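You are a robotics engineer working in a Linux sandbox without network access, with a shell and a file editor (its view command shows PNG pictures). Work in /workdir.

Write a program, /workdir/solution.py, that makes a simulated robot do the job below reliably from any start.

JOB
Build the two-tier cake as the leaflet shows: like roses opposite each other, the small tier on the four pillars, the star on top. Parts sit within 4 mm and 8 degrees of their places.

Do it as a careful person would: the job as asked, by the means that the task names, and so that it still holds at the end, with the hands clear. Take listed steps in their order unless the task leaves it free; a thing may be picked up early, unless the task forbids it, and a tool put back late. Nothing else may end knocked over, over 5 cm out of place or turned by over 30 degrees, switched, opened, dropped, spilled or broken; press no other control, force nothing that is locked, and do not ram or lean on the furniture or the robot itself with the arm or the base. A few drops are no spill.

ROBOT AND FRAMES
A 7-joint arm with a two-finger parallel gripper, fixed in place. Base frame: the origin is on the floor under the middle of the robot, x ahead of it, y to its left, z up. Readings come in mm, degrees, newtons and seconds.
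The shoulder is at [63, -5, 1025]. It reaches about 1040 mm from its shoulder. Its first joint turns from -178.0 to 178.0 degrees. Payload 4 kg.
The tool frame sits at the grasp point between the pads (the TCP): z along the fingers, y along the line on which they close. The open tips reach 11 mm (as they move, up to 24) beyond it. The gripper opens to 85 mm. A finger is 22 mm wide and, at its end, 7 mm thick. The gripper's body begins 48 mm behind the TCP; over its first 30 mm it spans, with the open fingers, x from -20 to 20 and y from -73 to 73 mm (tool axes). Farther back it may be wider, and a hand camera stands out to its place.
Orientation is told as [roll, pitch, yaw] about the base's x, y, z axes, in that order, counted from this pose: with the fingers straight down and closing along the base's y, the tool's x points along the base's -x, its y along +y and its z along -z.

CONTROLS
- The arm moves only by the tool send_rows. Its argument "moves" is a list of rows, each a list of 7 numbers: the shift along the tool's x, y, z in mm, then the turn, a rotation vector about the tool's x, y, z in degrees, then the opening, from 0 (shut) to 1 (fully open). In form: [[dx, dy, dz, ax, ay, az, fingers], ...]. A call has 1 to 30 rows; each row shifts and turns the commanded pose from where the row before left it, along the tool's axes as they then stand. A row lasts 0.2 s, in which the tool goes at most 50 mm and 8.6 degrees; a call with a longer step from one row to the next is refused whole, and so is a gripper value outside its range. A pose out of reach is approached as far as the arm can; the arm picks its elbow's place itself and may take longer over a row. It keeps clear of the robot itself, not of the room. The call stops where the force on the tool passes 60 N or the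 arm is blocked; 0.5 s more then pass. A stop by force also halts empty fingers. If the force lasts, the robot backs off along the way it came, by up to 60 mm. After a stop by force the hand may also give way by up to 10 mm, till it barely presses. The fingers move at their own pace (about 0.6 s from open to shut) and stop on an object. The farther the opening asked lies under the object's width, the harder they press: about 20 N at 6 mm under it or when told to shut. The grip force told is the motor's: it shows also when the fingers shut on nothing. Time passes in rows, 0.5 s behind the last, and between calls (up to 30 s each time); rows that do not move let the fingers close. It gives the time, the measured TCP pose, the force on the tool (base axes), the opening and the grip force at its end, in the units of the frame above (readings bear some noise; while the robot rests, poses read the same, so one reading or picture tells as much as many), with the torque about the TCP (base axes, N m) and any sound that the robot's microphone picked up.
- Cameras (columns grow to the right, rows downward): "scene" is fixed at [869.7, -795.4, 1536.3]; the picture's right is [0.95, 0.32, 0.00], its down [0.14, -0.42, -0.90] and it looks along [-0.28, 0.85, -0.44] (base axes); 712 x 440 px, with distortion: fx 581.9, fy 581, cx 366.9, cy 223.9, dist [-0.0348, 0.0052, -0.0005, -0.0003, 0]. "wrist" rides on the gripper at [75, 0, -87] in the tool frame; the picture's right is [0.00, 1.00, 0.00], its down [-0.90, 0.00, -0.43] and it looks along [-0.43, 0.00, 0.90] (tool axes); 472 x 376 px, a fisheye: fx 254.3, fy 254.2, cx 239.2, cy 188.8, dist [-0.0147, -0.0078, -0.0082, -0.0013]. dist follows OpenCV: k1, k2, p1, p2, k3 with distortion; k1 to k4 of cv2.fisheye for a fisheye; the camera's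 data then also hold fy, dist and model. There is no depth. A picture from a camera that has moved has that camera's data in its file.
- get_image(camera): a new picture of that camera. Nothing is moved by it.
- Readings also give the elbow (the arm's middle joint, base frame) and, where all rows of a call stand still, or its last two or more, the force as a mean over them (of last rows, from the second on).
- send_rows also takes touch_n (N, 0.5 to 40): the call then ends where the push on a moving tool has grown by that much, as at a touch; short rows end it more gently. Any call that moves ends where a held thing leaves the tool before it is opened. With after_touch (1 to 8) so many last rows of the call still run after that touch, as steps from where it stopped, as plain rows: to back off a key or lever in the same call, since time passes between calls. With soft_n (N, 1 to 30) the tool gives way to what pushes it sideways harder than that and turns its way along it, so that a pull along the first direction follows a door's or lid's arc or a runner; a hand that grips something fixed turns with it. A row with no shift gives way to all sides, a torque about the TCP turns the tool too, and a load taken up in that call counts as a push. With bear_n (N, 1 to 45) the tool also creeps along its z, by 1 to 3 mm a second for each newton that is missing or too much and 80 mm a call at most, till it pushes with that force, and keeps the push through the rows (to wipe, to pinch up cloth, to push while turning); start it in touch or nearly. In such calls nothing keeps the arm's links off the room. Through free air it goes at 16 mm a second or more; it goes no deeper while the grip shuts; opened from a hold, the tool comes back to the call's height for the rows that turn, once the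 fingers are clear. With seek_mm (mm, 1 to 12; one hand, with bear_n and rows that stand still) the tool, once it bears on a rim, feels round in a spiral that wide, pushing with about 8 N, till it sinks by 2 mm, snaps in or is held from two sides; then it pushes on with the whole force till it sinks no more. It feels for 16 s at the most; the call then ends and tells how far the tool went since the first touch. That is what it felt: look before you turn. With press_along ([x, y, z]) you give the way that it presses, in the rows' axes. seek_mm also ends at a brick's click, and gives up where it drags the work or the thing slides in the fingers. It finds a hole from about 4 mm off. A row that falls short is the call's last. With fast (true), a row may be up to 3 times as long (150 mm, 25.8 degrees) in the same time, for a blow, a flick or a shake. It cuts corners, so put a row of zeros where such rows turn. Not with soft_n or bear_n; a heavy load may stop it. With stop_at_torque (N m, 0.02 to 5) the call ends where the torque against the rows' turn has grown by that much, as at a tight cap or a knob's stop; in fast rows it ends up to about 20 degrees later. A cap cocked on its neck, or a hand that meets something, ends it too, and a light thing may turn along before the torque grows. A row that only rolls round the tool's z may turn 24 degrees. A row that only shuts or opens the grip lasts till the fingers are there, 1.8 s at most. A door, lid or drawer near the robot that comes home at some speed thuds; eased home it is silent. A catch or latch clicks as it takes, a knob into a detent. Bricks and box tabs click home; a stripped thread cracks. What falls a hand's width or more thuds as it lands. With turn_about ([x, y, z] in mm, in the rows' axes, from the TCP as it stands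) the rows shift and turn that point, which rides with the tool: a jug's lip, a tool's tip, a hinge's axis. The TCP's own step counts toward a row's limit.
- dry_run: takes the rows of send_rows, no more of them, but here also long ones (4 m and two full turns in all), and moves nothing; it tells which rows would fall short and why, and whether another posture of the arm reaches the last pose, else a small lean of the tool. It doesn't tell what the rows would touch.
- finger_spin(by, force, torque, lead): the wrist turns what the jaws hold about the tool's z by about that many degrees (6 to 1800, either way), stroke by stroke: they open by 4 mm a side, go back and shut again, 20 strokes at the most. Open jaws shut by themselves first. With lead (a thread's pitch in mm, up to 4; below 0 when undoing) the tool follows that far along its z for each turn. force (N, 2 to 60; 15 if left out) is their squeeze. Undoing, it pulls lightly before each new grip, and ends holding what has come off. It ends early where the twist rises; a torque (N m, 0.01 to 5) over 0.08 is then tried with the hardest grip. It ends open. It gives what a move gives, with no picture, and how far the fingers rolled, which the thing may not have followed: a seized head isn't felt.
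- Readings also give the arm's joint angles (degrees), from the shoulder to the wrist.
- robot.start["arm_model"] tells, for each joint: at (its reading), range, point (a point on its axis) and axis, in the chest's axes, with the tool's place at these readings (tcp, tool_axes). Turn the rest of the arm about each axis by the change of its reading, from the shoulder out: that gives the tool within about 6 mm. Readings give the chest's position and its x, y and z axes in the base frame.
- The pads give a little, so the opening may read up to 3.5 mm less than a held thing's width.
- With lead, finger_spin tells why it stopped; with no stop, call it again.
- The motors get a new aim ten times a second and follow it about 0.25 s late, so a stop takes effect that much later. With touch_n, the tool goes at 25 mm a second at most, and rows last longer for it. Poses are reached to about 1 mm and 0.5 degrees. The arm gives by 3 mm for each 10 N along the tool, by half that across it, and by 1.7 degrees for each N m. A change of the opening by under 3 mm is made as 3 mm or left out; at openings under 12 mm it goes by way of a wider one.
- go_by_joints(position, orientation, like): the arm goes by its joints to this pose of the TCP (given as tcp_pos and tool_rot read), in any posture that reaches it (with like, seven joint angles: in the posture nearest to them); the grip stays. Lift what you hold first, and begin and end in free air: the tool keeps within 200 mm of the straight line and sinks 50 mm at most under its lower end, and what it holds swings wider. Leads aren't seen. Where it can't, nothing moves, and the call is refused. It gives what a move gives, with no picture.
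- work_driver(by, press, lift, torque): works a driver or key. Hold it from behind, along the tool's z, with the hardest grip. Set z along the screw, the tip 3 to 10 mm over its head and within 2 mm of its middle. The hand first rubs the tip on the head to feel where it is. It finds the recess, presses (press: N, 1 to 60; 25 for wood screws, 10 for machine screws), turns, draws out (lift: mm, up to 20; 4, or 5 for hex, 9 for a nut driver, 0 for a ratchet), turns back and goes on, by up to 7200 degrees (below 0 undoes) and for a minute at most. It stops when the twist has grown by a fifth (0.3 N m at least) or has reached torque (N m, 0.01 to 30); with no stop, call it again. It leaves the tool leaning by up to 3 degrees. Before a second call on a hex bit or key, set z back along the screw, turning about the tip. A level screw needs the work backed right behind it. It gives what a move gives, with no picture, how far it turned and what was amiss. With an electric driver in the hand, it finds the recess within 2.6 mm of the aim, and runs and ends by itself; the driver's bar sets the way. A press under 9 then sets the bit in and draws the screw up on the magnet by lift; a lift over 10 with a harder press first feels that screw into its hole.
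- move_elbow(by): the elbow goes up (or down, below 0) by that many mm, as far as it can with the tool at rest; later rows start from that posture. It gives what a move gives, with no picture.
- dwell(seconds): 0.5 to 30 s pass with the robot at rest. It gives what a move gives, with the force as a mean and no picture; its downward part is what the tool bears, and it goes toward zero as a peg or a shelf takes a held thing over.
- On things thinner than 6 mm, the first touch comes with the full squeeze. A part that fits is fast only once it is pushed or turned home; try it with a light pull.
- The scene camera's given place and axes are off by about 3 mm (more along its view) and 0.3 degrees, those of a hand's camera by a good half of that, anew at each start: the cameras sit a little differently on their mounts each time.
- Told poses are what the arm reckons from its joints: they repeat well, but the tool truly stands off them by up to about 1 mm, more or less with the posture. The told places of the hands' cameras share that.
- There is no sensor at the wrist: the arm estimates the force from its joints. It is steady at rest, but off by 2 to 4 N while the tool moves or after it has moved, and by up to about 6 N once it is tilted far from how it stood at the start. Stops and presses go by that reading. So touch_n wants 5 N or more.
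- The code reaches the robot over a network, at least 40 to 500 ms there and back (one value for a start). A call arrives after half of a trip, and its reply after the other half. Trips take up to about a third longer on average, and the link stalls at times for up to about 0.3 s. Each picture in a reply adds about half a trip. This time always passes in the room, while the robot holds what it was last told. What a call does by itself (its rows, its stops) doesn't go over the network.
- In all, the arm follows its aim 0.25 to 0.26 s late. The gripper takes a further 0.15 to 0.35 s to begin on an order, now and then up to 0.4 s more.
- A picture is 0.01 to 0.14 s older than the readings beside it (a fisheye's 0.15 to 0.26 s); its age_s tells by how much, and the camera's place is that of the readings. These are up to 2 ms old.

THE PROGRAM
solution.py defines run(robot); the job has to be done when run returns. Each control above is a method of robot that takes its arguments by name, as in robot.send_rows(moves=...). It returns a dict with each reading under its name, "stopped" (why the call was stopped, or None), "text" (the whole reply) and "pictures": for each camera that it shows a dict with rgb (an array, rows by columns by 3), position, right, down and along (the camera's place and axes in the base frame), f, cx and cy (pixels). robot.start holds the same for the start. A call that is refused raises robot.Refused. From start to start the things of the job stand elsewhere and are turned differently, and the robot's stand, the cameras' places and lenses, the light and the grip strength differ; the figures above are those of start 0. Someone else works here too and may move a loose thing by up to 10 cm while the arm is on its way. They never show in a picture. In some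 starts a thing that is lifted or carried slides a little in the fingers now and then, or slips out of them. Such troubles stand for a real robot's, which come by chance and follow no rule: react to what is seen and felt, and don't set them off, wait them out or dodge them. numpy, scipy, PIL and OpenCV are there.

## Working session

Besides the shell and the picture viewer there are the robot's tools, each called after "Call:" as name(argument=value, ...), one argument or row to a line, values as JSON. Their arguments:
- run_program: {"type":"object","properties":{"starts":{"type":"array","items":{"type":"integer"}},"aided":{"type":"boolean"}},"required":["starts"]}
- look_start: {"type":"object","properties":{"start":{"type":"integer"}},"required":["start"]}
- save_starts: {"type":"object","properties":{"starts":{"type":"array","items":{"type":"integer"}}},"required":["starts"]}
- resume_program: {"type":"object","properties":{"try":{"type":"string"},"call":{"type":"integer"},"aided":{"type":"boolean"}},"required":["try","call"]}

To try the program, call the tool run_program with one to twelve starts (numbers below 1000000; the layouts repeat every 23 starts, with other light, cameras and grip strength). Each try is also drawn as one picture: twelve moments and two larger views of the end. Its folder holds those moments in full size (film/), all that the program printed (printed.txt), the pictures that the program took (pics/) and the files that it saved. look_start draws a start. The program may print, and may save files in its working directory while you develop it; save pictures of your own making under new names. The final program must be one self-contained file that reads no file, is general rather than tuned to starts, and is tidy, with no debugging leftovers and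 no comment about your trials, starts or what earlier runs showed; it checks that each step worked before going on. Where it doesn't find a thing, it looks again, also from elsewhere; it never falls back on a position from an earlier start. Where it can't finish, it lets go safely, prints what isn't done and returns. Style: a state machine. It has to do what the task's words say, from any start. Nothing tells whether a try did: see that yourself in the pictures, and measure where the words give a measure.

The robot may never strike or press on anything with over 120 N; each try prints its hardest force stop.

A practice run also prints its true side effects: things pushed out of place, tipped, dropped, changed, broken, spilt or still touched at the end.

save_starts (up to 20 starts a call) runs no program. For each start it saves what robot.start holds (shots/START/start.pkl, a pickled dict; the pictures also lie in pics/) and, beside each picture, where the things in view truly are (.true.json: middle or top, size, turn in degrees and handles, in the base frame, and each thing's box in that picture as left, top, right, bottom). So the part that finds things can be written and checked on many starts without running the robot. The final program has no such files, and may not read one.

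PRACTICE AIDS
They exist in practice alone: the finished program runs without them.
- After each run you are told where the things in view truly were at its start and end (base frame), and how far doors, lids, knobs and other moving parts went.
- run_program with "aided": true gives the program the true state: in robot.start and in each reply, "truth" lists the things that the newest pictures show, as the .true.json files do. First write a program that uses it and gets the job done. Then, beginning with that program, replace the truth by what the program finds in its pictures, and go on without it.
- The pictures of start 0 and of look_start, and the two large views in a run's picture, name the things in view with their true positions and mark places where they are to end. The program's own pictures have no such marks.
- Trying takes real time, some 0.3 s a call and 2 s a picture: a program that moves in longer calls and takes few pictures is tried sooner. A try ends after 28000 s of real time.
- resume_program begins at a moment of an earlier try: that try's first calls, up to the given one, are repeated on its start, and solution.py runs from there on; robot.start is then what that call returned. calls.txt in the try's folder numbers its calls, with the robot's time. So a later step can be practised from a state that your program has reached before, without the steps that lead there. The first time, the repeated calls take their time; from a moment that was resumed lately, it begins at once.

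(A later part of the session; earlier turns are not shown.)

```bash
cd /workdir && cat src/f_parts.py
```

```text
# --------------------------------------------------------------------------------------
# Finding the roses
# --------------------------------------------------------------------------------------
def tint(view, colour):
    """How much of the colour each pixel has; 0 where it is merely tinged."""
    if colour not in view.tints:
        r, g, b = np.moveaxis(view.rgb, -1, 0)
        amount, least = {"pink": (np.minimum(r - g, r + 2 * b - 3 * g), 0.07),
                         "yellow": (np.minimum(np.minimum(r, g) - b, 5 * g - 2 * r - 3 * b), 0.13),
                         "green": (g - np.maximum(r, b), 0.035)}[colour]
        purity = amount / (view.rgb.max(-1) + 25)
        view.tints[colour] = amount * np.clip(purity / least - 0.9, 0, 1).astype(np.float32)
    return view.tints[colour]


def facing(view, point):
    """A frame at the point whose z runs along the line of sight."""
    return Pose(point, axes(point - view.eye, view.pose.R[:, 0]))


def head_at(view, colour, point):
    """The middle of the rose head that shows near the point, as far away as that, or None."""
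    points, amount, _ = top_view(view, facing(view, point), 30, 1.0, tint(view, colour))
    off = length(points - point)
    level = np.percentile(amount[off < 12], 85)
    if level < 15:
        return None
    evidence, radii = np.clip(amount / level, 0, 1) ** 0.4, np.hypot(*np.mgrid[-19:20, -19:20])
    inside, outside = (cv2.filter2D(evidence, -1, shape / shape.sum()) for shape in (
        np.clip(ROSE_RADIUS + 0.5 - radii, 0, 1), (radii > ROSE_RADIUS + 1.5) & (radii < 19)))
    scores = np.where(off < 11, cv2.GaussianBlur(inside - outside, (0, 0), 1.0), -1)
    best = scores > scores.max() - 0.02
    whole = inside[best].mean() > 0.55 and outside[best].mean() < 0.35
    return points[best].mean(0) if whole else None


def head_rays(view, colour):
    """Lines of sight to the patches of that colour."""
    smooth = cv2.GaussianBlur(tint(view, colour), (0, 0), 3.0) * view.unhidden
    peaks = (smooth == cv2.dilate(smooth, np.ones((15, 15), np.uint8))) & (smooth > 18)
    pixels = np.argwhere(peaks)[np.argsort(-smooth[peaks])[:14], ::-1]
    return view.ray(pixels.astype(float))


def locate_head(views, colour, point):
    """The head near the point from all views that show it: (place, those views), or None."""
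    for _ in range(2):
        spots = [(view, head_at(view, colour, point)) for view in views
                 if view.scale(point) > 0.5 and view.sees(facing(view, point).apply(ring(12, 8))).all()]
        looked = len(spots)
        spots = [(view, unit(spot - view.eye)) for view, spot in spots if spot is not None]
        while True:
            if len(spots) < max(2, looked / 2):
                return None
            eyes, rays = np.array([view.eye for view, _ in spots]), np.array([r for _, r in spots])
            point, miss = intersect(eyes, rays)
            if miss < 4.5:
                break
            spots.pop(int(length(np.cross(rays, point - eyes)).argmax()))
        if angle_between(rays[:, None], rays[None]).max() < 12:
            return None
    return point, [view for view, _ in spots]


def find_heads(views, colour, plausible):
    """The places of the rose heads of that colour, the best seen first."""
    sights = [(view, head_rays(view, colour)) for view in views]
    tried, heads = [], []
    for (one, rays_one), (other, rays_other) in itertools.combinations(sights, 2):
        for rays in itertools.product(rays_one, rays_other):
            point, miss = intersect([one.eye, other.eye], rays)
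            if miss > 5 or not plausible(point) or any(length(point - p) < 9 for p in tried):
                continue
            tried.append(point)
            found = locate_head(views, colour, point)
            if found and plausible(found[0]):
                heads.append(found)
                tried.append(found[0])
    result = []
    for place, _ in sorted(heads, key=lambda head: -len(head[1])):
        if all(length(place - other) > 18 for other in result):
            result.append(place)
    return result


def stem_axis(views, head, allowed):
    """The allowed direction from the head's middle to the stem's tip; None if no stem shows."""
    along = np.arange(14.0, ROSE_TIP + 8, 2.0)
    weights = np.where(along < ROSE_TIP - 3, 1.0, np.where(along > ROSE_TIP + 1, -1.5, 0.0))
    greens = [cv2.GaussianBlur(tint(view, "green"), (0, 0), 1.2 * view.scale(head))
              for view in views]

    def scores(directions):
        points = head + directions[:, None] * along[:, None]
        total = sum(view.sample(green, points) @ weights / (weights > 0).sum()
                    for view, green in zip(views, greens))
        return np.where(allowed(directions), total / len(views), -99)

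    rises = np.linspace(-1, 1, 2000)
    directions = heading(np.arange(2000) * 137.508) * np.sqrt(1 - rises ** 2)[:, None] \
        + rises[:, None] * Z
    best = directions[scores(directions).argmax()]
    grid = flat(list(itertools.product(np.linspace(-0.12, 0.12, 17), repeat=2)))
    directions = unit(best + grid @ axes(best, np.array([0.6, 0.8, 0.1])).T)
    values = scores(directions)
    return directions[values.argmax()] if values.max() > 4 else None


def stem_marks(view, rose):
    """Lines of sight to the stem's middle near the guess, and to its tip (or None)."""
    sight = unit(rose.p - view.eye)
    slant = length(np.cross(sight, rose.axis))
    across, green = unit(np.cross(sight, rose.axis)), tint(view, "green")
    clear = (ROSE_RADIUS + 3) / max(slant, 0.01) if dot(sight, rose.axis) > -0.3 else 17.0
    offsets, marks, levels = np.arange(-8, 8.1, 0.4), [], []
    for along in np.arange(clear, ROSE_TIP - 3, 2.0):
        points = rose.p + along * rose.axis + offsets[:, None] * across
        amount = view.sample(green, points)
        labels = ndimage.label(amount > 0.6 * amount.max())[0]
        run = labels == labels[amount.argmax()]
        if amount.max() > 8 and not run[0] and not run[-1] and run.sum() < 20:
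            marks.append(points[run].mean(0))
            levels.append(amount.max())
    marks = [mark for mark, level in zip(marks, levels) if level > 0.5 * np.median(levels)]
    if len(marks) < 2:
        return [], None
    onward = unit(marks[-1] - marks[0]) if len(marks) > 4 else rose.axis
    points = np.mean(marks[-3:], axis=0) + np.arange(0, 24, 0.25)[:, None] * onward
    fades = view.sample(green, points) < 0.35 * np.median(levels)
    tip = points[fades.argmax()] if fades.any() and view.sees(points[fades.argmax()]) else None
    return unit(np.array(marks) - view.eye), None if tip is None else unit(tip - view.eye)


def moved(part, change):
    """The part shifted by change[:3] and turned about its own axes by change[3:]."""
    swing = Rotation.from_rotvec([*change, 0][3:6], degrees=True).as_matrix()
    return Pose(part.p + change[:3], part.R @ swing)


def fit_rose(views, colour, guess, doubt):
    """The rose's pose from its head and stem; doubt is the guess's, in mm and degrees.

    Returns the pose and the number of views that show the tip."""
    rose, change = guess, np.zeros(5)
    for _ in range(3):
        sights = []
        for view in views:
            head = head_at(view, colour, rose.p + ROSE_MIDDLE * rose.axis)
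            if head is not None:
                sights.append((view.eye, unit(head - view.eye), *stem_marks(view, rose)))
        if not sights:
            return None, 0

        def misses(values):
            pose, parts = moved(guess, values), [values / doubt]
            for eye, head, stem, tip in sights:
                parts.append(np.cross(head, pose.p + ROSE_MIDDLE * pose.axis - eye) / 1.3)
                if len(stem):
                    parts.append(stem @ unit(np.cross(pose.p - eye, pose.axis))
                                 * length(pose.p - eye) / 0.5)
                if tip is not None:
                    parts.append(np.cross(tip, pose.p + (ROSE_TIP - 0.5) * pose.axis - eye) / 0.4)
            return np.concatenate(parts)

        change = least_squares(misses, change, loss="soft_l1", f_scale=2.0).x
        rose = moved(guess, change)
    return rose, sum(tip is not None for *_, tip in sights)


def along_axis(point, axis):
    """A pose with that origin and z axis, its x axis as high as can be."""
    return Pose(point, axes(axis, Z + 0.01 * X))


def lying_rose(views, colour, head, floors):
    """The pose of the rose with that head over one of the floors; None if no stem shows."""
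    axis = stem_axis(views, head, lambda ways: head[2] + ROSE_TIP * ways[:, 2] > min(floors) - 2)
    if axis is None:
        return None
    doubt = np.array([20.0, 20.0, 20.0, 30.0, 30.0])
    for floor in floors:
        if abs(head[2] - floor - ROSE_RADIUS - 1.5) < 5 and abs(axis[2]) < 0.6:
            head, doubt[2] = np.r_[head[:2], floor + ROSE_RADIUS + 0.3], 0.15
    rose, tips = fit_rose(views, colour, along_axis(head, axis), doubt)
    return along_axis(rose.p, rose.axis) if tips else None


def held_rose(view, colour, guess):
    """The pose of the rose in the hand, or None if its tip does not show."""
    head = head_at(view, colour, guess.p)
    if head is None:
        return None
    axis = stem_axis([view], head, lambda ways: angle_between(ways, guess.axis) < 35)
    if axis is None:
        return None
    start = Pose(guess.p, axes(axis, guess.R[:, 0]))
    rose, tips = fit_rose([view], colour, start, np.array([2, 2, 2, 15, 15]))
    return rose if tips else None


def standing_rose(views, colour, seat):
    """The pose of the rose that stands in its hole, at its seat or higher; or None."""
    middle = seat.apply(ROSE_MIDDLE * Z)
    heads = [(view, head_at(view, colour, middle + 3 * Z)) for view in views
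             if view.sees(facing(view, middle).apply(ring(10, 8))).all()]
    sights = [(view.eye, unit(head - view.eye)) for view, head in heads if head is not None]
    if not sights:
        return None
    point = intersect(*zip(*sights, (middle, Z)))[0]
    return seat.shifted((point - middle) * Z)


def rose_shows(view, colour, rose):
    """Whether the head's colour fills the place where the rose should be, as far as that shows."""
    points = facing(view, rose.p).apply(np.concatenate([ring(radius, 16) for radius in (3, 7)]))
    amounts = view.sample(tint(view, colour), points)[view.sees(points)]
    return len(amounts) < 8 or np.percentile(amounts, 35) > 3


# --------------------------------------------------------------------------------------
# Finding the pillars and the star
# --------------------------------------------------------------------------------------
def held_tip(view, kind, guess, hole):
    """The line of sight to a held pillar's or star's tip over the icing, or None."""
    tip, radius = guess.apply(kind.tip * Z), kind.pieces[-1][2]
    sight = unit(tip - view.eye)
    across = unit(np.cross(sight, guess.axis))
    onward, steps, offsets = np.cross(across, sight), np.arange(-120, 121) / 4, np.arange(-56, 57) / 4
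    points = tip + steps[:, None, None] * onward + offsets[:, None] * across
    colours = np.log(view.sample(view.rgb, points) + 10)
    open_icing = view.sees(points) & (length(view.on_plane(view.project(points), hole) - hole)
                                      > radius + 3.5)
    flank = int(4 * radius + 10)
    contrast = np.minimum(*(length(colours - np.roll(colours, shift, 1)) for shift in (-flank, flank)))
    contrast = contrast.clip(0, 0.4) * open_icing * (np.abs(offsets) < 5)
    ending = (ndimage.uniform_filter1d(contrast, 24, axis=0, origin=11)
              - 2 * ndimage.uniform_filter1d(contrast, 16, axis=0, origin=-8))
    row, column = np.unravel_index(ending.argmax(), ending.shape)
    if ending[row, column] < 0.08 or row < 40:
        return None
    edges = np.sqrt(length(np.gradient(colours[row - 40:row - 12].mean(0), axis=0)))
    pairs = np.max([np.roll(edges, half) + np.roll(edges, -half)
                    for half in range(int(3.2 * radius), int(4.2 * radius) + 1)], axis=0)
    column += pairs[column - 10:column + 11].argmax() - 10
    return unit(points[row, column] - 0.7 * (radius - 2.5) * onward - view.eye)


def swung_to(part, kind, eye, ray):
    """The part turned about its origin so that its tip lies on that line of sight, if any."""
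    if ray is None:
        return None
    nearest = eye + ray * dot(part.p - eye, ray)
    beyond = np.sqrt(max(kind.tip ** 2 - length(nearest - part.p) ** 2, 0))
    return Pose(part.p, axes(nearest + beyond * ray - part.p, part.R[:, 0]))


# --------------------------------------------------------------------------------------
# Fitting the outline of the small tier and of the standing pillars
# --------------------------------------------------------------------------------------
def lathed(*pieces, at=np.zeros(3)):
    """A shape of round pieces (start, end, radius) along z."""
    return [Cylinder(at, Z, radius, start, end) for start, end, radius in pieces]


TIER_SHAPE = lathed((0, PLATE_THICKNESS, PLATE_RADIUS), (8, 22.5, TIER_RADIUS + 0.4),
                    (22.5, TIER_HEIGHT, TIER_RADIUS))
STAR_SHAPE = [FlatStar()] + lathed((STAR_NOTCH, STAR_TIP - 6, 2.5))
PILLAR_SHAPE = lathed((-22, PILLAR_CAP, 4), (PILLAR_CAP, -7, PILLAR_RADIUS), (-5, 29, 9),
                      (31, PILLAR_BASE, PILLAR_RADIUS), (PILLAR_BASE, PILLAR_TIP - 10, 5.5))
PILLARS_SHAPE = [piece for hole in flat(PILLAR_HOLES)
                 for piece in lathed((7, 41, 9), (43, 48, PILLAR_RADIUS), (48, 54, 4), at=hole)]


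def outline(eye, shape):
    """Points on the edges that the shape shows to the eye, and the way each edge runs."""
    points, ways = np.swapaxes([edge for piece in shape for edge in piece.edges(eye)], 0, 1)
    rays = points[:, None] + unit(eye - points)[:, None] * np.geomspace(1, 130, 40)[:, None]
    free = np.min([piece.distance(rays).min(1) for piece in shape], axis=0) > -0.3
    return points[free], ways[free]


def edge_strength(view, pixels, normals):
    """From 0 to 1: how clearly an edge with that normal runs through each pixel."""
    image = cv2.GaussianBlur(np.sqrt(view.rgb), (0, 0), 0.8)
    pixels = pixels.astype(np.float32)
    dy, dx = (cv2.remap(slope, pixels, None, cv2.INTER_LINEAR) for slope in np.gradient(image, axis=(0, 1)))
    nx, ny = normals[:, 0, None, None], normals[:, 1, None, None]
    strength = np.maximum(length(dx * nx + dy * ny) - length(dy * nx - dx * ny), 0)
    return strength / (strength + 0.5) * cv2.remap(view.unhidden, pixels, None, cv2.INTER_LINEAR)


def fit_outline(views, shape, guess, doubt, pinch=None, floor=0.0):
    """The pose near the guess at which the shape's edges show best, and how well they do.

    doubt tells how far off the guess may be along its axes and about them. pinch is the pose of
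    a tool that holds a soft thing: it gives along the tool's y. What is under floor is hidden."""
    pivot = Pose(np.zeros(3) if pinch is None else guess.local(pinch.apply(24 * Z)), np.eye(3))
    doubt = np.r_[doubt, 1e-3 if pinch is None else 4.0]

    def posed(change):
        return guess.times(moved(pivot, change)).times(pivot.inverse())

    def placed(points, change):
        points = posed(change).apply(points)
        if pinch is None:
            return points
        across = pinch.R[:, 1] * np.sign(pinch.R[2, 1])
        across = unit(across + posed(change).axis)
        return points - (0.19 + change[6] / 100) * np.outer((points - pinch.p) @ across, across)

    random, change, steps = np.random.default_rng(0), np.zeros(7), np.arange(-80, 81) / 4
    for spread in (1.0, 0.5, 0.2):
        strengths, slopes = [], []
        for view in views:
            points, ways = outline(posed(change).local(view.eye), shape)
            shown = view.sees(placed(points, change)) & (placed(points, change)[:, 2] > floor)
            points, ways = points[shown], ways[shown]
            if len(points) < 20:
                continue
            pixels = view.project(placed(points, change))
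            normals = unit(view.project(placed(points + 0.1 * ways, change)) - pixels)[:, ::-1] * [1, -1]
            strengths.append(edge_strength(view, pixels[:, None] + steps[:, None] * normals[:, None], normals))
            slopes.append(np.column_stack([dot(view.project(placed(points, change + step)) - pixels, normals)
                                           for step in np.eye(7) * 0.1]) / 0.1)
        if not strengths:
            return guess, 0.0
        strengths, slopes, centre = np.vstack(strengths), np.vstack(slopes), change
        trials = np.vstack([centre, centre + spread * doubt * random.normal(size=(12000, 7))])
        for _ in range(12):
            columns = np.clip(((trials - centre) @ slopes.T - steps[0]) * 4, 0, len(steps) - 1).round()
            scores = strengths[np.arange(len(slopes)), columns.astype(int)].mean(1)
            order = np.argsort(0.003 * ((trials / doubt) ** 2).sum(1) - scores)
            change, score, best = trials[order[0]], scores[order[0]], trials[order[:60]]
            mates = random.integers(len(best), size=(3, 1200))
            trials = np.vstack([best, best[mates[0]] + 0.4 * (best[mates[1]] - best[mates[2]])])
    return posed(change), score
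```

```bash
cd /workdir && cat src/g_plan.py
```

```text
# --------------------------------------------------------------------------------------
# The parts and the room
# --------------------------------------------------------------------------------------
class Kind:
    """A sort of part. Round pieces (start, end, radius) along its axis enclose it."""

    def __init__(self, pieces, shape=None, sockets=()):
        self.pieces, self.shape, self.sockets, self.tip = pieces, shape, sockets, pieces[-1][1]
        self.rolls = np.arange(0.0, 360.0, 180.0 if shape is STAR_SHAPE else 10.0)
        self.spheres = np.pad(np.concatenate([
            ring(radius, 12 if radius < 30 else 36) + along * Z for start, end, radius in pieces
            for along in np.linspace(start, end, 2 + int((end - start) / 15))]), ((0, 0), (0, 1)))

    def solids(self, pose):
        if self is STAR:
            return [Box(pose, (-STAR_RADIUS, STAR_RADIUS), (-6, 6), (-STAR_RADIUS - 3, STAR_TIP))]
        return [Cylinder(pose.p, pose.axis, radius, start, end)
                for start, end, radius in self.pieces]


ROSE = Kind([(ROSE_TOP, ROSE_BASE, ROSE_RADIUS), (ROSE_BASE, ROSE_TIP, 2.5)], None, RACK_ROSE_SOCKETS)
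PILLAR = Kind([(PILLAR_TOP, PILLAR_CAP, 4.0), (PILLAR_CAP, PILLAR_BASE, PILLAR_RADIUS),
               (PILLAR_BASE, PILLAR_TIP, 5.5)], PILLAR_SHAPE, RACK_PILLAR_SOCKETS)
STAR = Kind([(-STAR_RADIUS, STAR_RADIUS, STAR_RADIUS), (STAR_RADIUS, STAR_TIP, 2.5)], STAR_SHAPE,
            [(0.0, 0.0)])
TIER = Kind([(0.0, PLATE_THICKNESS, PLATE_RADIUS), (PLATE_THICKNESS, TIER_HEIGHT, TIER_RADIUS + 3)])
SEATED = {ROSE: ROSE_TIP - ROSE_BASE, PILLAR: PILLAR_TIP - PILLAR_BASE, STAR: 47.0}   # tips' depths

# A part in the hand: its pose in the tool frame and its width between the pads.
Load = namedtuple("Load", "kind hold width cost")


def loads(kind, width, slants, depths, offsets=(0,), along=0.0, skew=0.0):
    """Ways to hold a part by the point that far along its axis, skew to the pads by that angle.

    Slants (from the fingers to the axis) and depths (beyond the TCP) come with their costs."""
    return [Load(kind, Pose(np.array([offset, 0.0, depth]), turn(Z, skew) @ turn(Y, slant))
                 .times(Pose(-along * Z, np.eye(3))), width,
                 slants[slant] + depths[depth] + abs(offset) / 10)
            for slant, depth, offset in itertools.product(slants, depths, offsets)]


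# For inserting, a part is held so that the wrist camera sees its tip. Any hold will do for
# laying it down somewhere better: by the head's sides, by the stem, or by the head's ends.
ANY_SLANT = {side * slant: abs(slant - 90) / 60 for side in (-1, 1) for slant in range(30, 166, 15)}
STEEP_SLANT = {side * slant: abs(slant - 90) / 30 for side in (-1, 1) for slant in (72, 90, 108)}
TO_INSERT = {
    ROSE: loads(ROSE, 26.0, {20: 0.0, 28: 0.1, 12: 0.3, 36: 0.7}, {15: 0.0, 19: 0.5}, (0, -3)),
    PILLAR: loads(PILLAR, 22.0, {0: 0.0, 12: 0.5}, {0: 0.0, 8: 0.5}),
    STAR: loads(STAR, STAR_THICKNESS, {0: 0.0, 12: 0.7, 24: 1.5}, {16: 0.0}),
}
TO_LAY = {
    ROSE: loads(ROSE, 26.0, ANY_SLANT, {17: 0.0, 20: 0.2, 23: 1.0})
    + loads(ROSE, 5.0, ANY_SLANT, {19: 2.0, 22: 2.3}, (0, -6, 6), along=28.0)
    + [load for skew, width, depth in ((25, 27, 19), (45, 27, 19), (70, 23, 28), (90, 20, 28))
       for side in (-1, 1) for load in loads(ROSE, width, STEEP_SLANT, {depth: 1.5 + skew / 45},
                                             (0, -5, 5), skew=side * skew)],
}


# The small tier bears no squeeze, so its plate is only wedged: it lies on the lower fingertip
# and levers against the upper pad. The fingers close while they lie parallel to the plate,
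# which meanwhile tips about the stand's far edge. Stages: opening, plate's tilt, hand's pitch.
WEDGE_REACH, WEDGE_GAP, RELEASE = 53.0, 6.5, (24.0, -1.2)
WEDGE_STAGES = [(66.0, -2.0, 0.0), (50.0, 3.0, 0.0), (36.0, 4.0, 2.0), (24.0, 5.5, 4.0),
                (13.0, 6.5, 7.0), (WEDGE_GAP, 10.0, 4.0), (WEDGE_GAP, 12.5, 0.0),
                (WEDGE_GAP, 15.0, 0.0)]
TIER_LIFT, TIER_HOVER = 22.0, 20.0

# Joint angles by way of which the folded arm passes the mast and reaches out behind it.
ROUND_THE_MAST = [[60, -20, 0, 95, 0, 100, 90], [60, -50, 0, 95, 0, 110, 90],
                  [165, -50, 0, 95, 0, 110, 90], [168, -15, 0, 95, 0, 95, 90],
                  [168, 25, 20, 100, 40, 70, 20], [165, 45, 45, 110, 60, 75, -50]]


class Wedge(namedtuple("Wedge", "angle offset side")):
    """A hold on the plate from that angle in the tier's frame, that far off the tier's middle."""

    @property
    def overhang(self):
        """How far the fingertip's nearest point passes the tier's middle."""
        return self.offset - np.clip(self.offset, -FINGER_WIDTH / 2, FINGER_WIDTH / 2)

    def way(self, tier):
        """From the point that bears the plate to the tier's middle."""
        return -tier.R @ heading(self.angle - np.degrees(np.arcsin(self.overhang / WEDGE_REACH)))

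    def tipped(self, tier, tilt):
        """The level tier, raised on the hand's side about the far edge of its stand."""
        way = self.way(tier)
        return tier.turned(np.cross(Z, way), tilt, tier.p + STAND_RADIUS * way)

    def tool(self, tier, opening, tilt, pitch=0.0):
        """The tool pose whose lower fingertip bears the tipped plate."""
        tipped, pitched = self.tipped(tier, tilt), turn(np.cross(Z, self.way(tier)), pitch)
        forward, up = -pitched @ tier.R @ heading(np.float64(self.angle)), pitched @ Z
        left = np.cross(up, forward)
        return Pose(tipped.p - WEDGE_REACH * self.way(tipped) + (self.offset - self.overhang) * left
                    - finger_tip(opening) * forward + opening / 2 * up, axes(forward, self.side * left))

    def load(self):
        """The tier as it is likely to hang in this hold."""
        tier, droop = Pose(np.zeros(3), np.eye(3)), np.interp(abs(self.offset), [12, 45], [14, 7.5])
        tool = self.tool(tier, WEDGE_GAP + 2, droop)
        return Load(TIER, tool.inverse().times(self.tipped(tier, droop)), WEDGE_GAP + 2, 0.0)


# A way to carry the small tier to its seat, its pose on the pillars. The arm takes its posture at
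# the gate (joint angles); the ways lead from there to the plate, on with it, and back from it.
Carry = namedtuple("Carry", "kinematics wedge seat gate way_in way_over way_out")


def perched(seat, axis):
    """The tier tilted to that axis, resting on the pillar whose peg is in its lowest hole."""
    holes, rotation = flat(PILLAR_HOLES) + PLATE_THICKNESS / 2 * Z, tilting(Z, axis) @ seat.R
    low = holes[(holes @ rotation[2]).argmin()]
    return Pose(seat.apply(low) - rotation @ low + PILLAR_RADIUS * length(axis[:2]) * Z, rotation)


def perching_tool(seat, hold, tool):
    """The tool pose, turned from the given one only about z, that perches the held tier."""
    tier = tool.times(hold)
    yaw = seat.yaw - bearing(tilting(tier.axis, Z) @ tier.R[:, 0])
    return perched(seat, turn(Z, yaw) @ tier.axis).times(hold.inverse())


def squared(load, opening):
    """The load once the pads have turned a rose that they met askew: sideways or endways."""
    axis = load.hold.axis
    if load.kind is not ROSE or load.width < ROSE_RADIUS:
        return load
    endways = opening < 2 * ROSE_RADIUS - 3.5
    rotation = tilting(axis, axis * ([0, 1, 0] if endways else [1, 0, 1]) + 1e-3 * X)
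    return load._replace(hold=Pose(load.hold.p, rotation @ load.hold.R), width=round(opening))


def lift(grasp, load):
    """The way up with the load: out of its socket, or else back the way the fingers came."""
    standing = grasp.times(load.hold).axis[2] < -0.8
    if standing or grasp.axis[2] > -0.7:
        return (HOVER + max(SOCKET_DEPTH, standing * SEATED[load.kind])) * Z
    return -APPROACH * grasp.axis


def around(part, hold, rolls):
    """The tool poses that hold the part in that way, rolled about the part's axis."""
    return [Pose(part.p, part.R @ roll).times(hold.inverse()) for roll in turn(Z, rolls)]


def upright(kind, tip, across=X):
    """The pose of a part that stands with its tip there."""
    return Pose(tip + kind.tip * Z, axes(-Z, across))


def in_sockets(kind, bench):
    """The poses in which parts of that kind stand in the rack."""
    return [upright(kind, bench.apply([x, y, RACK_HEIGHT - SOCKET_DEPTH]), bench.R[:, 0])
            for x, y in kind.sockets]


def sits_well(part, seat):
    distance, angle = part.gap(seat)
    return distance < 3.8 and angle < 6


def fixtures(bench):
    """The furniture and the fixed things that stand by the rack."""
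    left, right, front, back = RACK_OUTLINE
    far = 2000.0
    return {
        "counter": [Box(bench, (COUNTER_END, far), (COUNTER_FRONT, far), (-far, 0))],
        "rack": [Box(bench, (left, right), (front, back), (0, RACK_HEIGHT))],
        "side table": [Box(bench, (-far, COUNTER_END + 15), (-270, far), (-far, -20))],
        "shelf": [Box(bench, (COUNTER_END - 100, far), (425, far), (0, 315))],
        "fountain kit": [Box(bench, (161, 212), (-79, 77), (0, 10)),
                         Cylinder(bench.apply([184, -48, 0]), Z, 14, 0, 152),
                         Cylinder(bench.apply([184, 42, 0]), Z, 27, 0, 156),
                         Cylinder(bench.apply([332, 12, 0]), Z, 95, 0, 45),
                         Box(bench, (440, far), (COUNTER_FRONT, far), (0, 200)),
                         Box(bench, (280, far), (205, far), (0, 290))],
    }


def cake_solids(cake):
    return [Cylinder(cake.p, Z, CAKE_RADIUS + 2, -CAKE_HEIGHT, 1),
            Cylinder(cake.p, Z, BOARD_RADIUS, -CAKE_HEIGHT, 14 - CAKE_HEIGHT)]


def leaflet_solids(face):
    half = LEAFLET_WIDTH / 2 + 6
    return [Box(face, (-half, half), (0, LEAFLET_LENGTH + 6), (-120, 4))]


# --------------------------------------------------------------------------------------
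# Planning
# --------------------------------------------------------------------------------------
FIRM = ("counter", "rack")      # things that a light touch does no harm


def wanted_gaps(places, ends):
    """How clear of things a way should stay, given the gaps at its two ends."""
    return np.minimum(18, np.minimum(ends[0] - 2 + 0.2 * length(places - places[0]),
                                     ends[1] - 2 + 0.2 * length(places - places[-1])))


class Planner:
    """Chooses poses and ways that are in reach and clear of things: {name: solids}."""

    def __init__(self, arm):
        self.arm, self.kinematics, self.things = arm, arm.kinematics, {}

    def gaps(self, poses, opening, load=None, ignored=()):
        """For each tool pose, how far the hand and its load stay from everything."""
        spheres = hand_spheres(opening)
        if load is not None:
            held = load.kind.spheres.copy()
            held[:, :3] = load.hold.apply(held[:, :3])
            spheres = np.vstack([spheres, held])
        solids = [solid for name, solids in self.things.items() if name not in ignored
                  for solid in solids]
        return clearance(solids, *stacked(poses), spheres)

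    def costs(self, options, opening, least, ample, load=None, ignored=()):
        """The cost of each option, a list of tool poses: inf if too tight or out of reach."""
        count = len(options[0])
        poses = [pose for option in options for pose in option]
        result = self.kinematics.strain(poses).reshape(-1, count).max(1)
        tightness = np.zeros(len(options))
        loose = [name for name in self.things if name not in FIRM]
        for (left_out, enough), stage in itertools.product(
                ((loose, least + 3), ([*FIRM, *ignored], ample)), range(count)):
            alive = np.flatnonzero(np.isfinite(result))
            if len(alive):
                gaps = self.gaps([options[i][stage] for i in alive], opening, load, left_out)
                tightness[alive] = np.maximum(tightness[alive], (enough - gaps) / (enough - least))
                result[tightness > 1] = np.inf
        return result + 3 * tightness ** 2

    def detours(self, poses):
        """The cost of the wrist's turn from where it is to each pose."""
        joints = self.kinematics.solve(*stacked([self.arm.aim] + poses))[0]
        return np.abs(joints[1:] - joints[0])[:, 4:].max(1) / 180

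    def viewpoint(self, eye, target, load=None):
        """A tool pose from which the camera, at or near eye, shows the target well; or None."""
        rows = {-0.25: 0.0, -0.05: 0.1, -0.45: 0.3}
        choices = list(itertools.product(rows, np.arange(0.0, 360.0, 20.0)))
        for rise, pull in ((0, 0), (30, 0), (0, 50), (60, 0), (0, 100), (110, 0), (40, 150)):
            place = eye + rise * Z - pull * self.kinematics.outward(eye)
            poses = [Pose(place, axes(target - place, heading(roll)) @ axes([0, row, 1], X).T)
                     .times(self.arm.camera.inverse()) for row, roll in choices]
            costs = self.costs([[pose] for pose in poses], self.arm.opening, 20, 35, load)
            costs += self.detours(poses) + [rows[row] for row, _ in choices]
            if costs.min() < 4:
                return poses[costs.argmin()]
        return None

    def ways(self, start, goal):
        """Curves from start to goal, the most direct first."""
        joints = self.kinematics.solve(*stacked([start, goal]))[0]
        distance = length(goal.p - start.p)
        inward = -self.kinematics.outward((start.p + goal.p) / 2)
        for rise, pull, (early, late) in itertools.product(
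                (0, 50, 110, 180, 270), (0, 110, -110), ((0, 1), (0.25, 0.75), (0.5, 1), (0, 0.5))):
            count = int(8 + (distance + 2 * rise) / 12 + np.abs(joints[1] - joints[0]).max() / 4)
            t = np.linspace(0, 1, count)[:, None]
            top = max(start.p[2], goal.p[2]) + rise
            handles = [p + (top - p[2]) * Z * (rise > 0) + pull * inward for p in (start.p, goal.p)]
            places = ((1 - t) ** 3 * start.p + 3 * t * (1 - t) ** 2 * handles[0]
                      + 3 * t ** 2 * (1 - t) * handles[1] + t ** 3 * goal.p)
            share = np.clip((t - early) / (late - early), 0, 1)
            share = share ** 2 * (3 - 2 * share)
            if start.gap(goal)[1] < 25:
                whole = Rotation.from_matrix(start.R.T @ goal.R).as_rotvec()
                rotations = start.R @ Rotation.from_rotvec(share * whole).as_matrix()
            else:
                rotations = self.kinematics.tools(joints[0] + share * (joints[1] - joints[0]))[1]
            rotations[-1] = goal.R
            yield [Pose(p, R) for p, R in zip(places, rotations)]

    def route(self, start, goal, load):
        """A clear way from start (left out) to goal, or None."""
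        ends = self.gaps([start, goal], self.arm.opening, load)
        for path in self.ways(start, goal):
            places, rotations = stacked(path)
            joints, strain = self.kinematics.solve(places, rotations)
            entered = np.isfinite(strain).argmax()
            if (not np.isfinite(strain[entered:]).all()
                    or np.abs(np.diff(joints[entered:], axis=0)).max(initial=0) > 70):
                continue
            if (self.gaps(path, self.arm.opening, load) > wanted_gaps(places, ends)).all():
                return path[1:]
        return None

    def home(self, towards=None):
        """An easy pose high over the counter's front."""
        outward = self.kinematics.outward(self.arm.aim.p if towards is None else towards)
        return Pose(self.kinematics.shoulder + 430 * outward + 190 * Z,
                    axes(-Z * cos(15) + outward * sin(15), outward))

    def travel(self, goal, load=None):
        if not self.try_travel(goal, load):
            raise Trouble("no clear way to the next pose")

    def try_travel(self, goal, load=None):
        """Moves through free air to the goal, if need be by way of another posture.

        False if there is no way."""
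        arm = self.arm
        path = self.route(arm.aim, goal, load)
        if path is None or not arm.reaches(path):
            self.reset_posture(load)
            path = self.route(arm.aim, goal, load)
            if path is None or not arm.reaches(path):
                return False
        if not arm.glide(path):
            raise Trouble(f"the arm did not arrive ({arm.stopped})")
        return True

    def reset_posture(self, load):
        arm, home = self.arm, self.home()
        path = self.route(arm.aim, home, load)
        if path is None or not arm.reaches(path):
            path = self.route(arm.aim, Pose(home.p, arm.aim.R), load)
        if path is None or not (arm.glide(path) or arm.pose.p[2] > home.p[2] - 40):
            raise Trouble("no clear way up")
        arm.jump(home, self.kinematics.solve(*stacked([home]))[0][0])

    def pick_options(self, name, parts, load, rolls, least=2.0):
        """The tool poses that take the part, at any of its poses, in that way; and their costs."""
        grasps = [grasp for part in parts for grasp in around(part, load.hold, rolls)]
        options = [[grasp.shifted(share * way) for way in (-APPROACH * grasp.axis, lift(grasp, load))
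                    for share in (0.4, 1.0)] + [grasp] for grasp in grasps]
        return grasps, load.cost + self.costs(options, load.width + SPARE_OPENING, least,
                                              least + 10, ignored=[name])

    def insert_options(self, load, hole, depth, across):
        """The tool poses that hold the load with its tip in the hole's mouth, and their costs."""
        tools = around(upright(load.kind, hole, across), load.hold, load.kind.rolls)
        options = [[tool.shifted(-depth * Z), tool.shifted(-depth * Z - 30 * tool.axis),
                    tool.shifted(HOVER * Z), tool.shifted(60 * Z)] for tool in tools]
        return tools, self.costs(options, load.width + SPARE_OPENING, 4, 14)

    def resting_places(self, name, kind, bench):
        """Poses in which the part could lie free, with the cost of taking it up to insert it."""
        others = [solid for key, solids in self.things.items() for solid in solids
                  if key not in (name, *FIRM)]
        if kind is not ROSE:
            parts = in_sockets(kind, bench)
            return parts, np.where(clearance(others, *stacked(parts), kind.spheres) > 5, 0, np.inf)
        height = ROSE_RADIUS + 1.5
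        spots = [(x, -52, RACK_HEIGHT + height) for x in range(-100, 101, 25)]
        spots += [(x, y, height) for x in range(-110, 111, 55) for y in (90, 130, 170)]
        parts = [Pose(bench.apply(spot), axes(heading(bench.yaw + angle), Z))
                 for spot in spots for angle in np.arange(0.0, 360.0, 22.5)]
        free = np.minimum(clearance(others, *stacked(parts), kind.spheres), 12 + 9 * clearance(
            self.things["rack"], *stacked(parts), kind.spheres))
        parts = [part for part, gap in zip(parts, free) if gap > 14]
        again = np.min([self.pick_options(name, parts, load, np.array([0.0, 180.0]))[1]
                        .reshape(-1, 2).min(1) for load in TO_INSERT[kind]], axis=0)
        costs = np.minimum(again, 6.0) + (np.maximum(45 - free[free > 14], 0) / 20) ** 2
        order = np.argsort(costs)
        chosen = np.r_[order[:12], order[12::8]]
        return [parts[i] for i in chosen], costs[chosen]

    def lay_options(self, name, load, places):
        """The tool poses that lay the load at one of these resting places, and their costs."""
        tools, costs = self.pick_options(name, places[0], load._replace(cost=0.0),
                                         np.array([0.0, 180.0]))
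        return tools, costs + np.repeat(places[1], 2)

    def plan_pick(self, name, part, choices, onward):
        """The cheapest (cost, tool pose, load), counting the cost onward(load); or None."""
        best = (np.inf, None, None)
        for load in sorted(choices, key=lambda load: load.cost):
            if load.cost >= best[0]:
                break
            grasps, costs = self.pick_options(name, [part], load, load.kind.rolls)
            costs += self.detours(grasps) / 3
            if costs.min() < best[0]:
                best = min(best, (costs.min() + onward(load), grasps[costs.argmin()], load),
                           key=lambda plan: plan[0])
        return best if np.isfinite(best[0]) else None

    def level_route(self, kinematics, start, goal, opening, load=None):
        """The roomiest way that is found for a hand that turns only about z on it, or None."""
        ends = self.gaps([start, goal], opening, load)
        whole = Rotation.from_matrix(start.R.T @ goal.R).as_rotvec()

        def curve(bends, count):
            t = (1 - cos(np.linspace(0, 180, count)))[:, None] / 2
            offsets = np.hstack([4 * t * (1 - t) ** 3, 6 * (t - t * t) ** 2, 4 * t ** 3 * (1 - t)]) @ bends
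            places = start.p + t * (goal.p - start.p) + offsets[:, :3]
            rotations = turn(Z, offsets[:, 3]) @ start.R @ Rotation.from_rotvec(t * whole).as_matrix()
            path, margins = list(map(Pose, places, rotations)), kinematics.margins(places, rotations)
            spare = self.gaps(path, opening, load) - wanted_gaps(places, ends)
            cost = (np.mean(np.logaddexp(0, 4 - margins) ** 2) + np.mean(np.logaddexp(0, 2 - spare) ** 2)
                    + length(np.diff(places, axis=0)).sum() / 150 + np.abs(bends[:, 3]).sum() / 100)
            return cost, path[1:] if margins.min() > 0 and spare.min() > 0 else None

        random, spread = np.random.default_rng(0), np.array([60.0, 60.0, 60.0, 12.0])
        best = [(np.inf, np.array([[0, 0, 70.0, 0]] * 3))]
        for round_ in range(14):
            middle = np.mean([bends for _, bends in best], axis=0)
            trials = [middle] + list(middle + spread * 0.85 ** round_ * random.normal(size=(24, 3, 4)))
            best = sorted(best + [(curve(bends, 24)[0], bends) for bends in trials],
                          key=lambda entry: entry[0])[:4]
            path = curve(best[0][1], 80)[1] if round_ > 3 else None
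            if path is not None:
                return path
        return None

    def tolls(self, kinematics, poses, opening):
        """What the tightness of each level pose near the plate costs: inf if it can't be taken."""
        margins = kinematics.margins(*stacked(poses))
        tolls = np.where(margins > 0.5, 7 * np.exp(-np.maximum(margins, 0) / 3), np.inf)
        for ignored, weight in ((["small tier"], 0.0), (["small tier", "counter", "stand"], 4.0)):
            alive = np.flatnonzero(np.isfinite(tolls))
            if len(alive):
                gaps = self.gaps([poses[i] for i in alive], opening, ignored=ignored)
                tolls[alive] += np.where(gaps > 1.5, weight * np.exp(-np.maximum(gaps, 0) / 3), np.inf)
        return tolls

    def beside_plate(self, kinematics, tool, opening, tier, way):
        """The pose from which the fingers slide level, about along way, to the tool pose."""
        column, best = Cylinder(tier.p, Z, PLATE_RADIUS, -15, 40), (np.inf, None)
        for angle in (0, -25, 25, -50, 50, -70, 70):
            path = [tool.shifted(-far * turn(Z, angle) @ way) for far in np.arange(5.0, 80.0, 5.0)]
            out = clearance([column], *stacked(path), hand_spheres(opening)) > 5
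            path = path[:out.argmax() + 1]
            toll = self.tolls(kinematics, path + [path[-1].shifted(30 * Z)], opening).max()
            if out.any() and toll + abs(angle) / 100 < best[0]:
                best = toll + abs(angle) / 100, path[-1]
        return best[1]

    def gate(self, kinematics, tool):
        """The joint angles for a pose high above the tool's, where there is room to spare."""
        poses = [Pose(np.array([tool.p[0] + x, tool.p[1] + y, COUNTER_HEIGHT + z]), tool.R)
                 for x, y, z in itertools.product((0, -70, 70, 140), (0, -70, 70), (310, 370))]
        joints, costs = kinematics.solve(*stacked(poses))
        costs += length(stacked(poses)[0] - tool.p) / 200 + 9 * (self.gaps(poses, FULL_OPENING) < 50)
        return joints[costs.argmin()]

    def carry(self, kinematics, wedge, tier, seat):
        """The carry with that wedge, or None if one of its ways is not found."""
        wide, load = WEDGE_STAGES[0][0], wedge.load()
        entry, end = wedge.tool(tier, *WEDGE_STAGES[0]), wedge.tool(seat, *RELEASE)
        before = self.beside_plate(kinematics, entry, wide, tier, wedge.way(tier))
        after = self.beside_plate(kinematics, end, RELEASE[0], seat, end.axis)
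        held = [wedge.tool(tier, *stage) for stage in WEDGE_STAGES[4:]]
        lifted = held[-1].shifted(TIER_LIFT * Z)
        hover = perching_tool(seat, load.hold, lifted).shifted(TIER_HOVER * Z)
        if before is None or after is None or np.isinf(self.tolls(kinematics, held + [lifted, hover], 13.0).max()):
            return None
        gate, ways, other = self.gate(kinematics, before), [], Planner(self.arm)
        top = Pose(*kinematics.tools(gate))
        for standing, start, goal, opening in ((None, lifted, hover, load.width), (tier, top, before, wide),
                                               (seat, after, top, RELEASE[0])):
            other.things = {**self.things, "small tier": TIER.solids(standing) if standing else []}
            ways.append(other.level_route(kinematics, start, goal, opening, None if standing else load))
            if ways[-1] is None:
                return None
        return Carry(kinematics, wedge, seat, gate, ways[1], ways[0], [after] + ways[2])

    def carries(self, postures, tier, seat):
        """Yields ways to carry the small tier to its seat, the best first and no two much alike."""
        wedges = [Wedge(angle, offset * sign, side) for angle in np.arange(0.0, 360.0, 3.0)
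                  for offset in (3, 11, 19, 27, 36, 45, 53) for sign in (-1, 1) for side in (-1, 1)]
        entries = [wedge.tool(tier, *WEDGE_STAGES[0]) for wedge in wedges]
        seats = [nearest_quarter(seat, tier.yaw + angle) for angle in (0, -90, 90)]
        drafts = []
        for kinematics, goal in itertools.product(postures, seats):
            tolls = self.tolls(kinematics, entries, WEDGE_STAGES[0][0])
            usable = [wedge for wedge, toll in zip(wedges, tolls) if np.isfinite(toll)]
            if usable:
                ends = [wedge.tool(goal, *RELEASE) for wedge in usable]
                costs = (tolls[np.isfinite(tolls)] + self.tolls(kinematics, ends, RELEASE[0])
                         + 0.5 * kinematics.behind + abs(wrap(goal.yaw - tier.yaw)) / 120)
                drafts += [(cost + (wedge.offset / 30) ** 2, kinematics, wedge, goal)
                           for cost, wedge in zip(costs, usable) if np.isfinite(cost)]
        tried = []
        for _, kinematics, wedge, goal in sorted(drafts, key=lambda draft: draft[0]):
            mark = np.array([wedge.angle / 5, wedge.offset / 12, wedge.side, kinematics.behind * 2, goal.yaw])
            if all(np.abs(mark - other).max() > 1 for other in tried):
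                tried.append(mark)
                carry = self.carry(kinematics, wedge, tier, goal)
                if carry is not None:
                    yield carry
```

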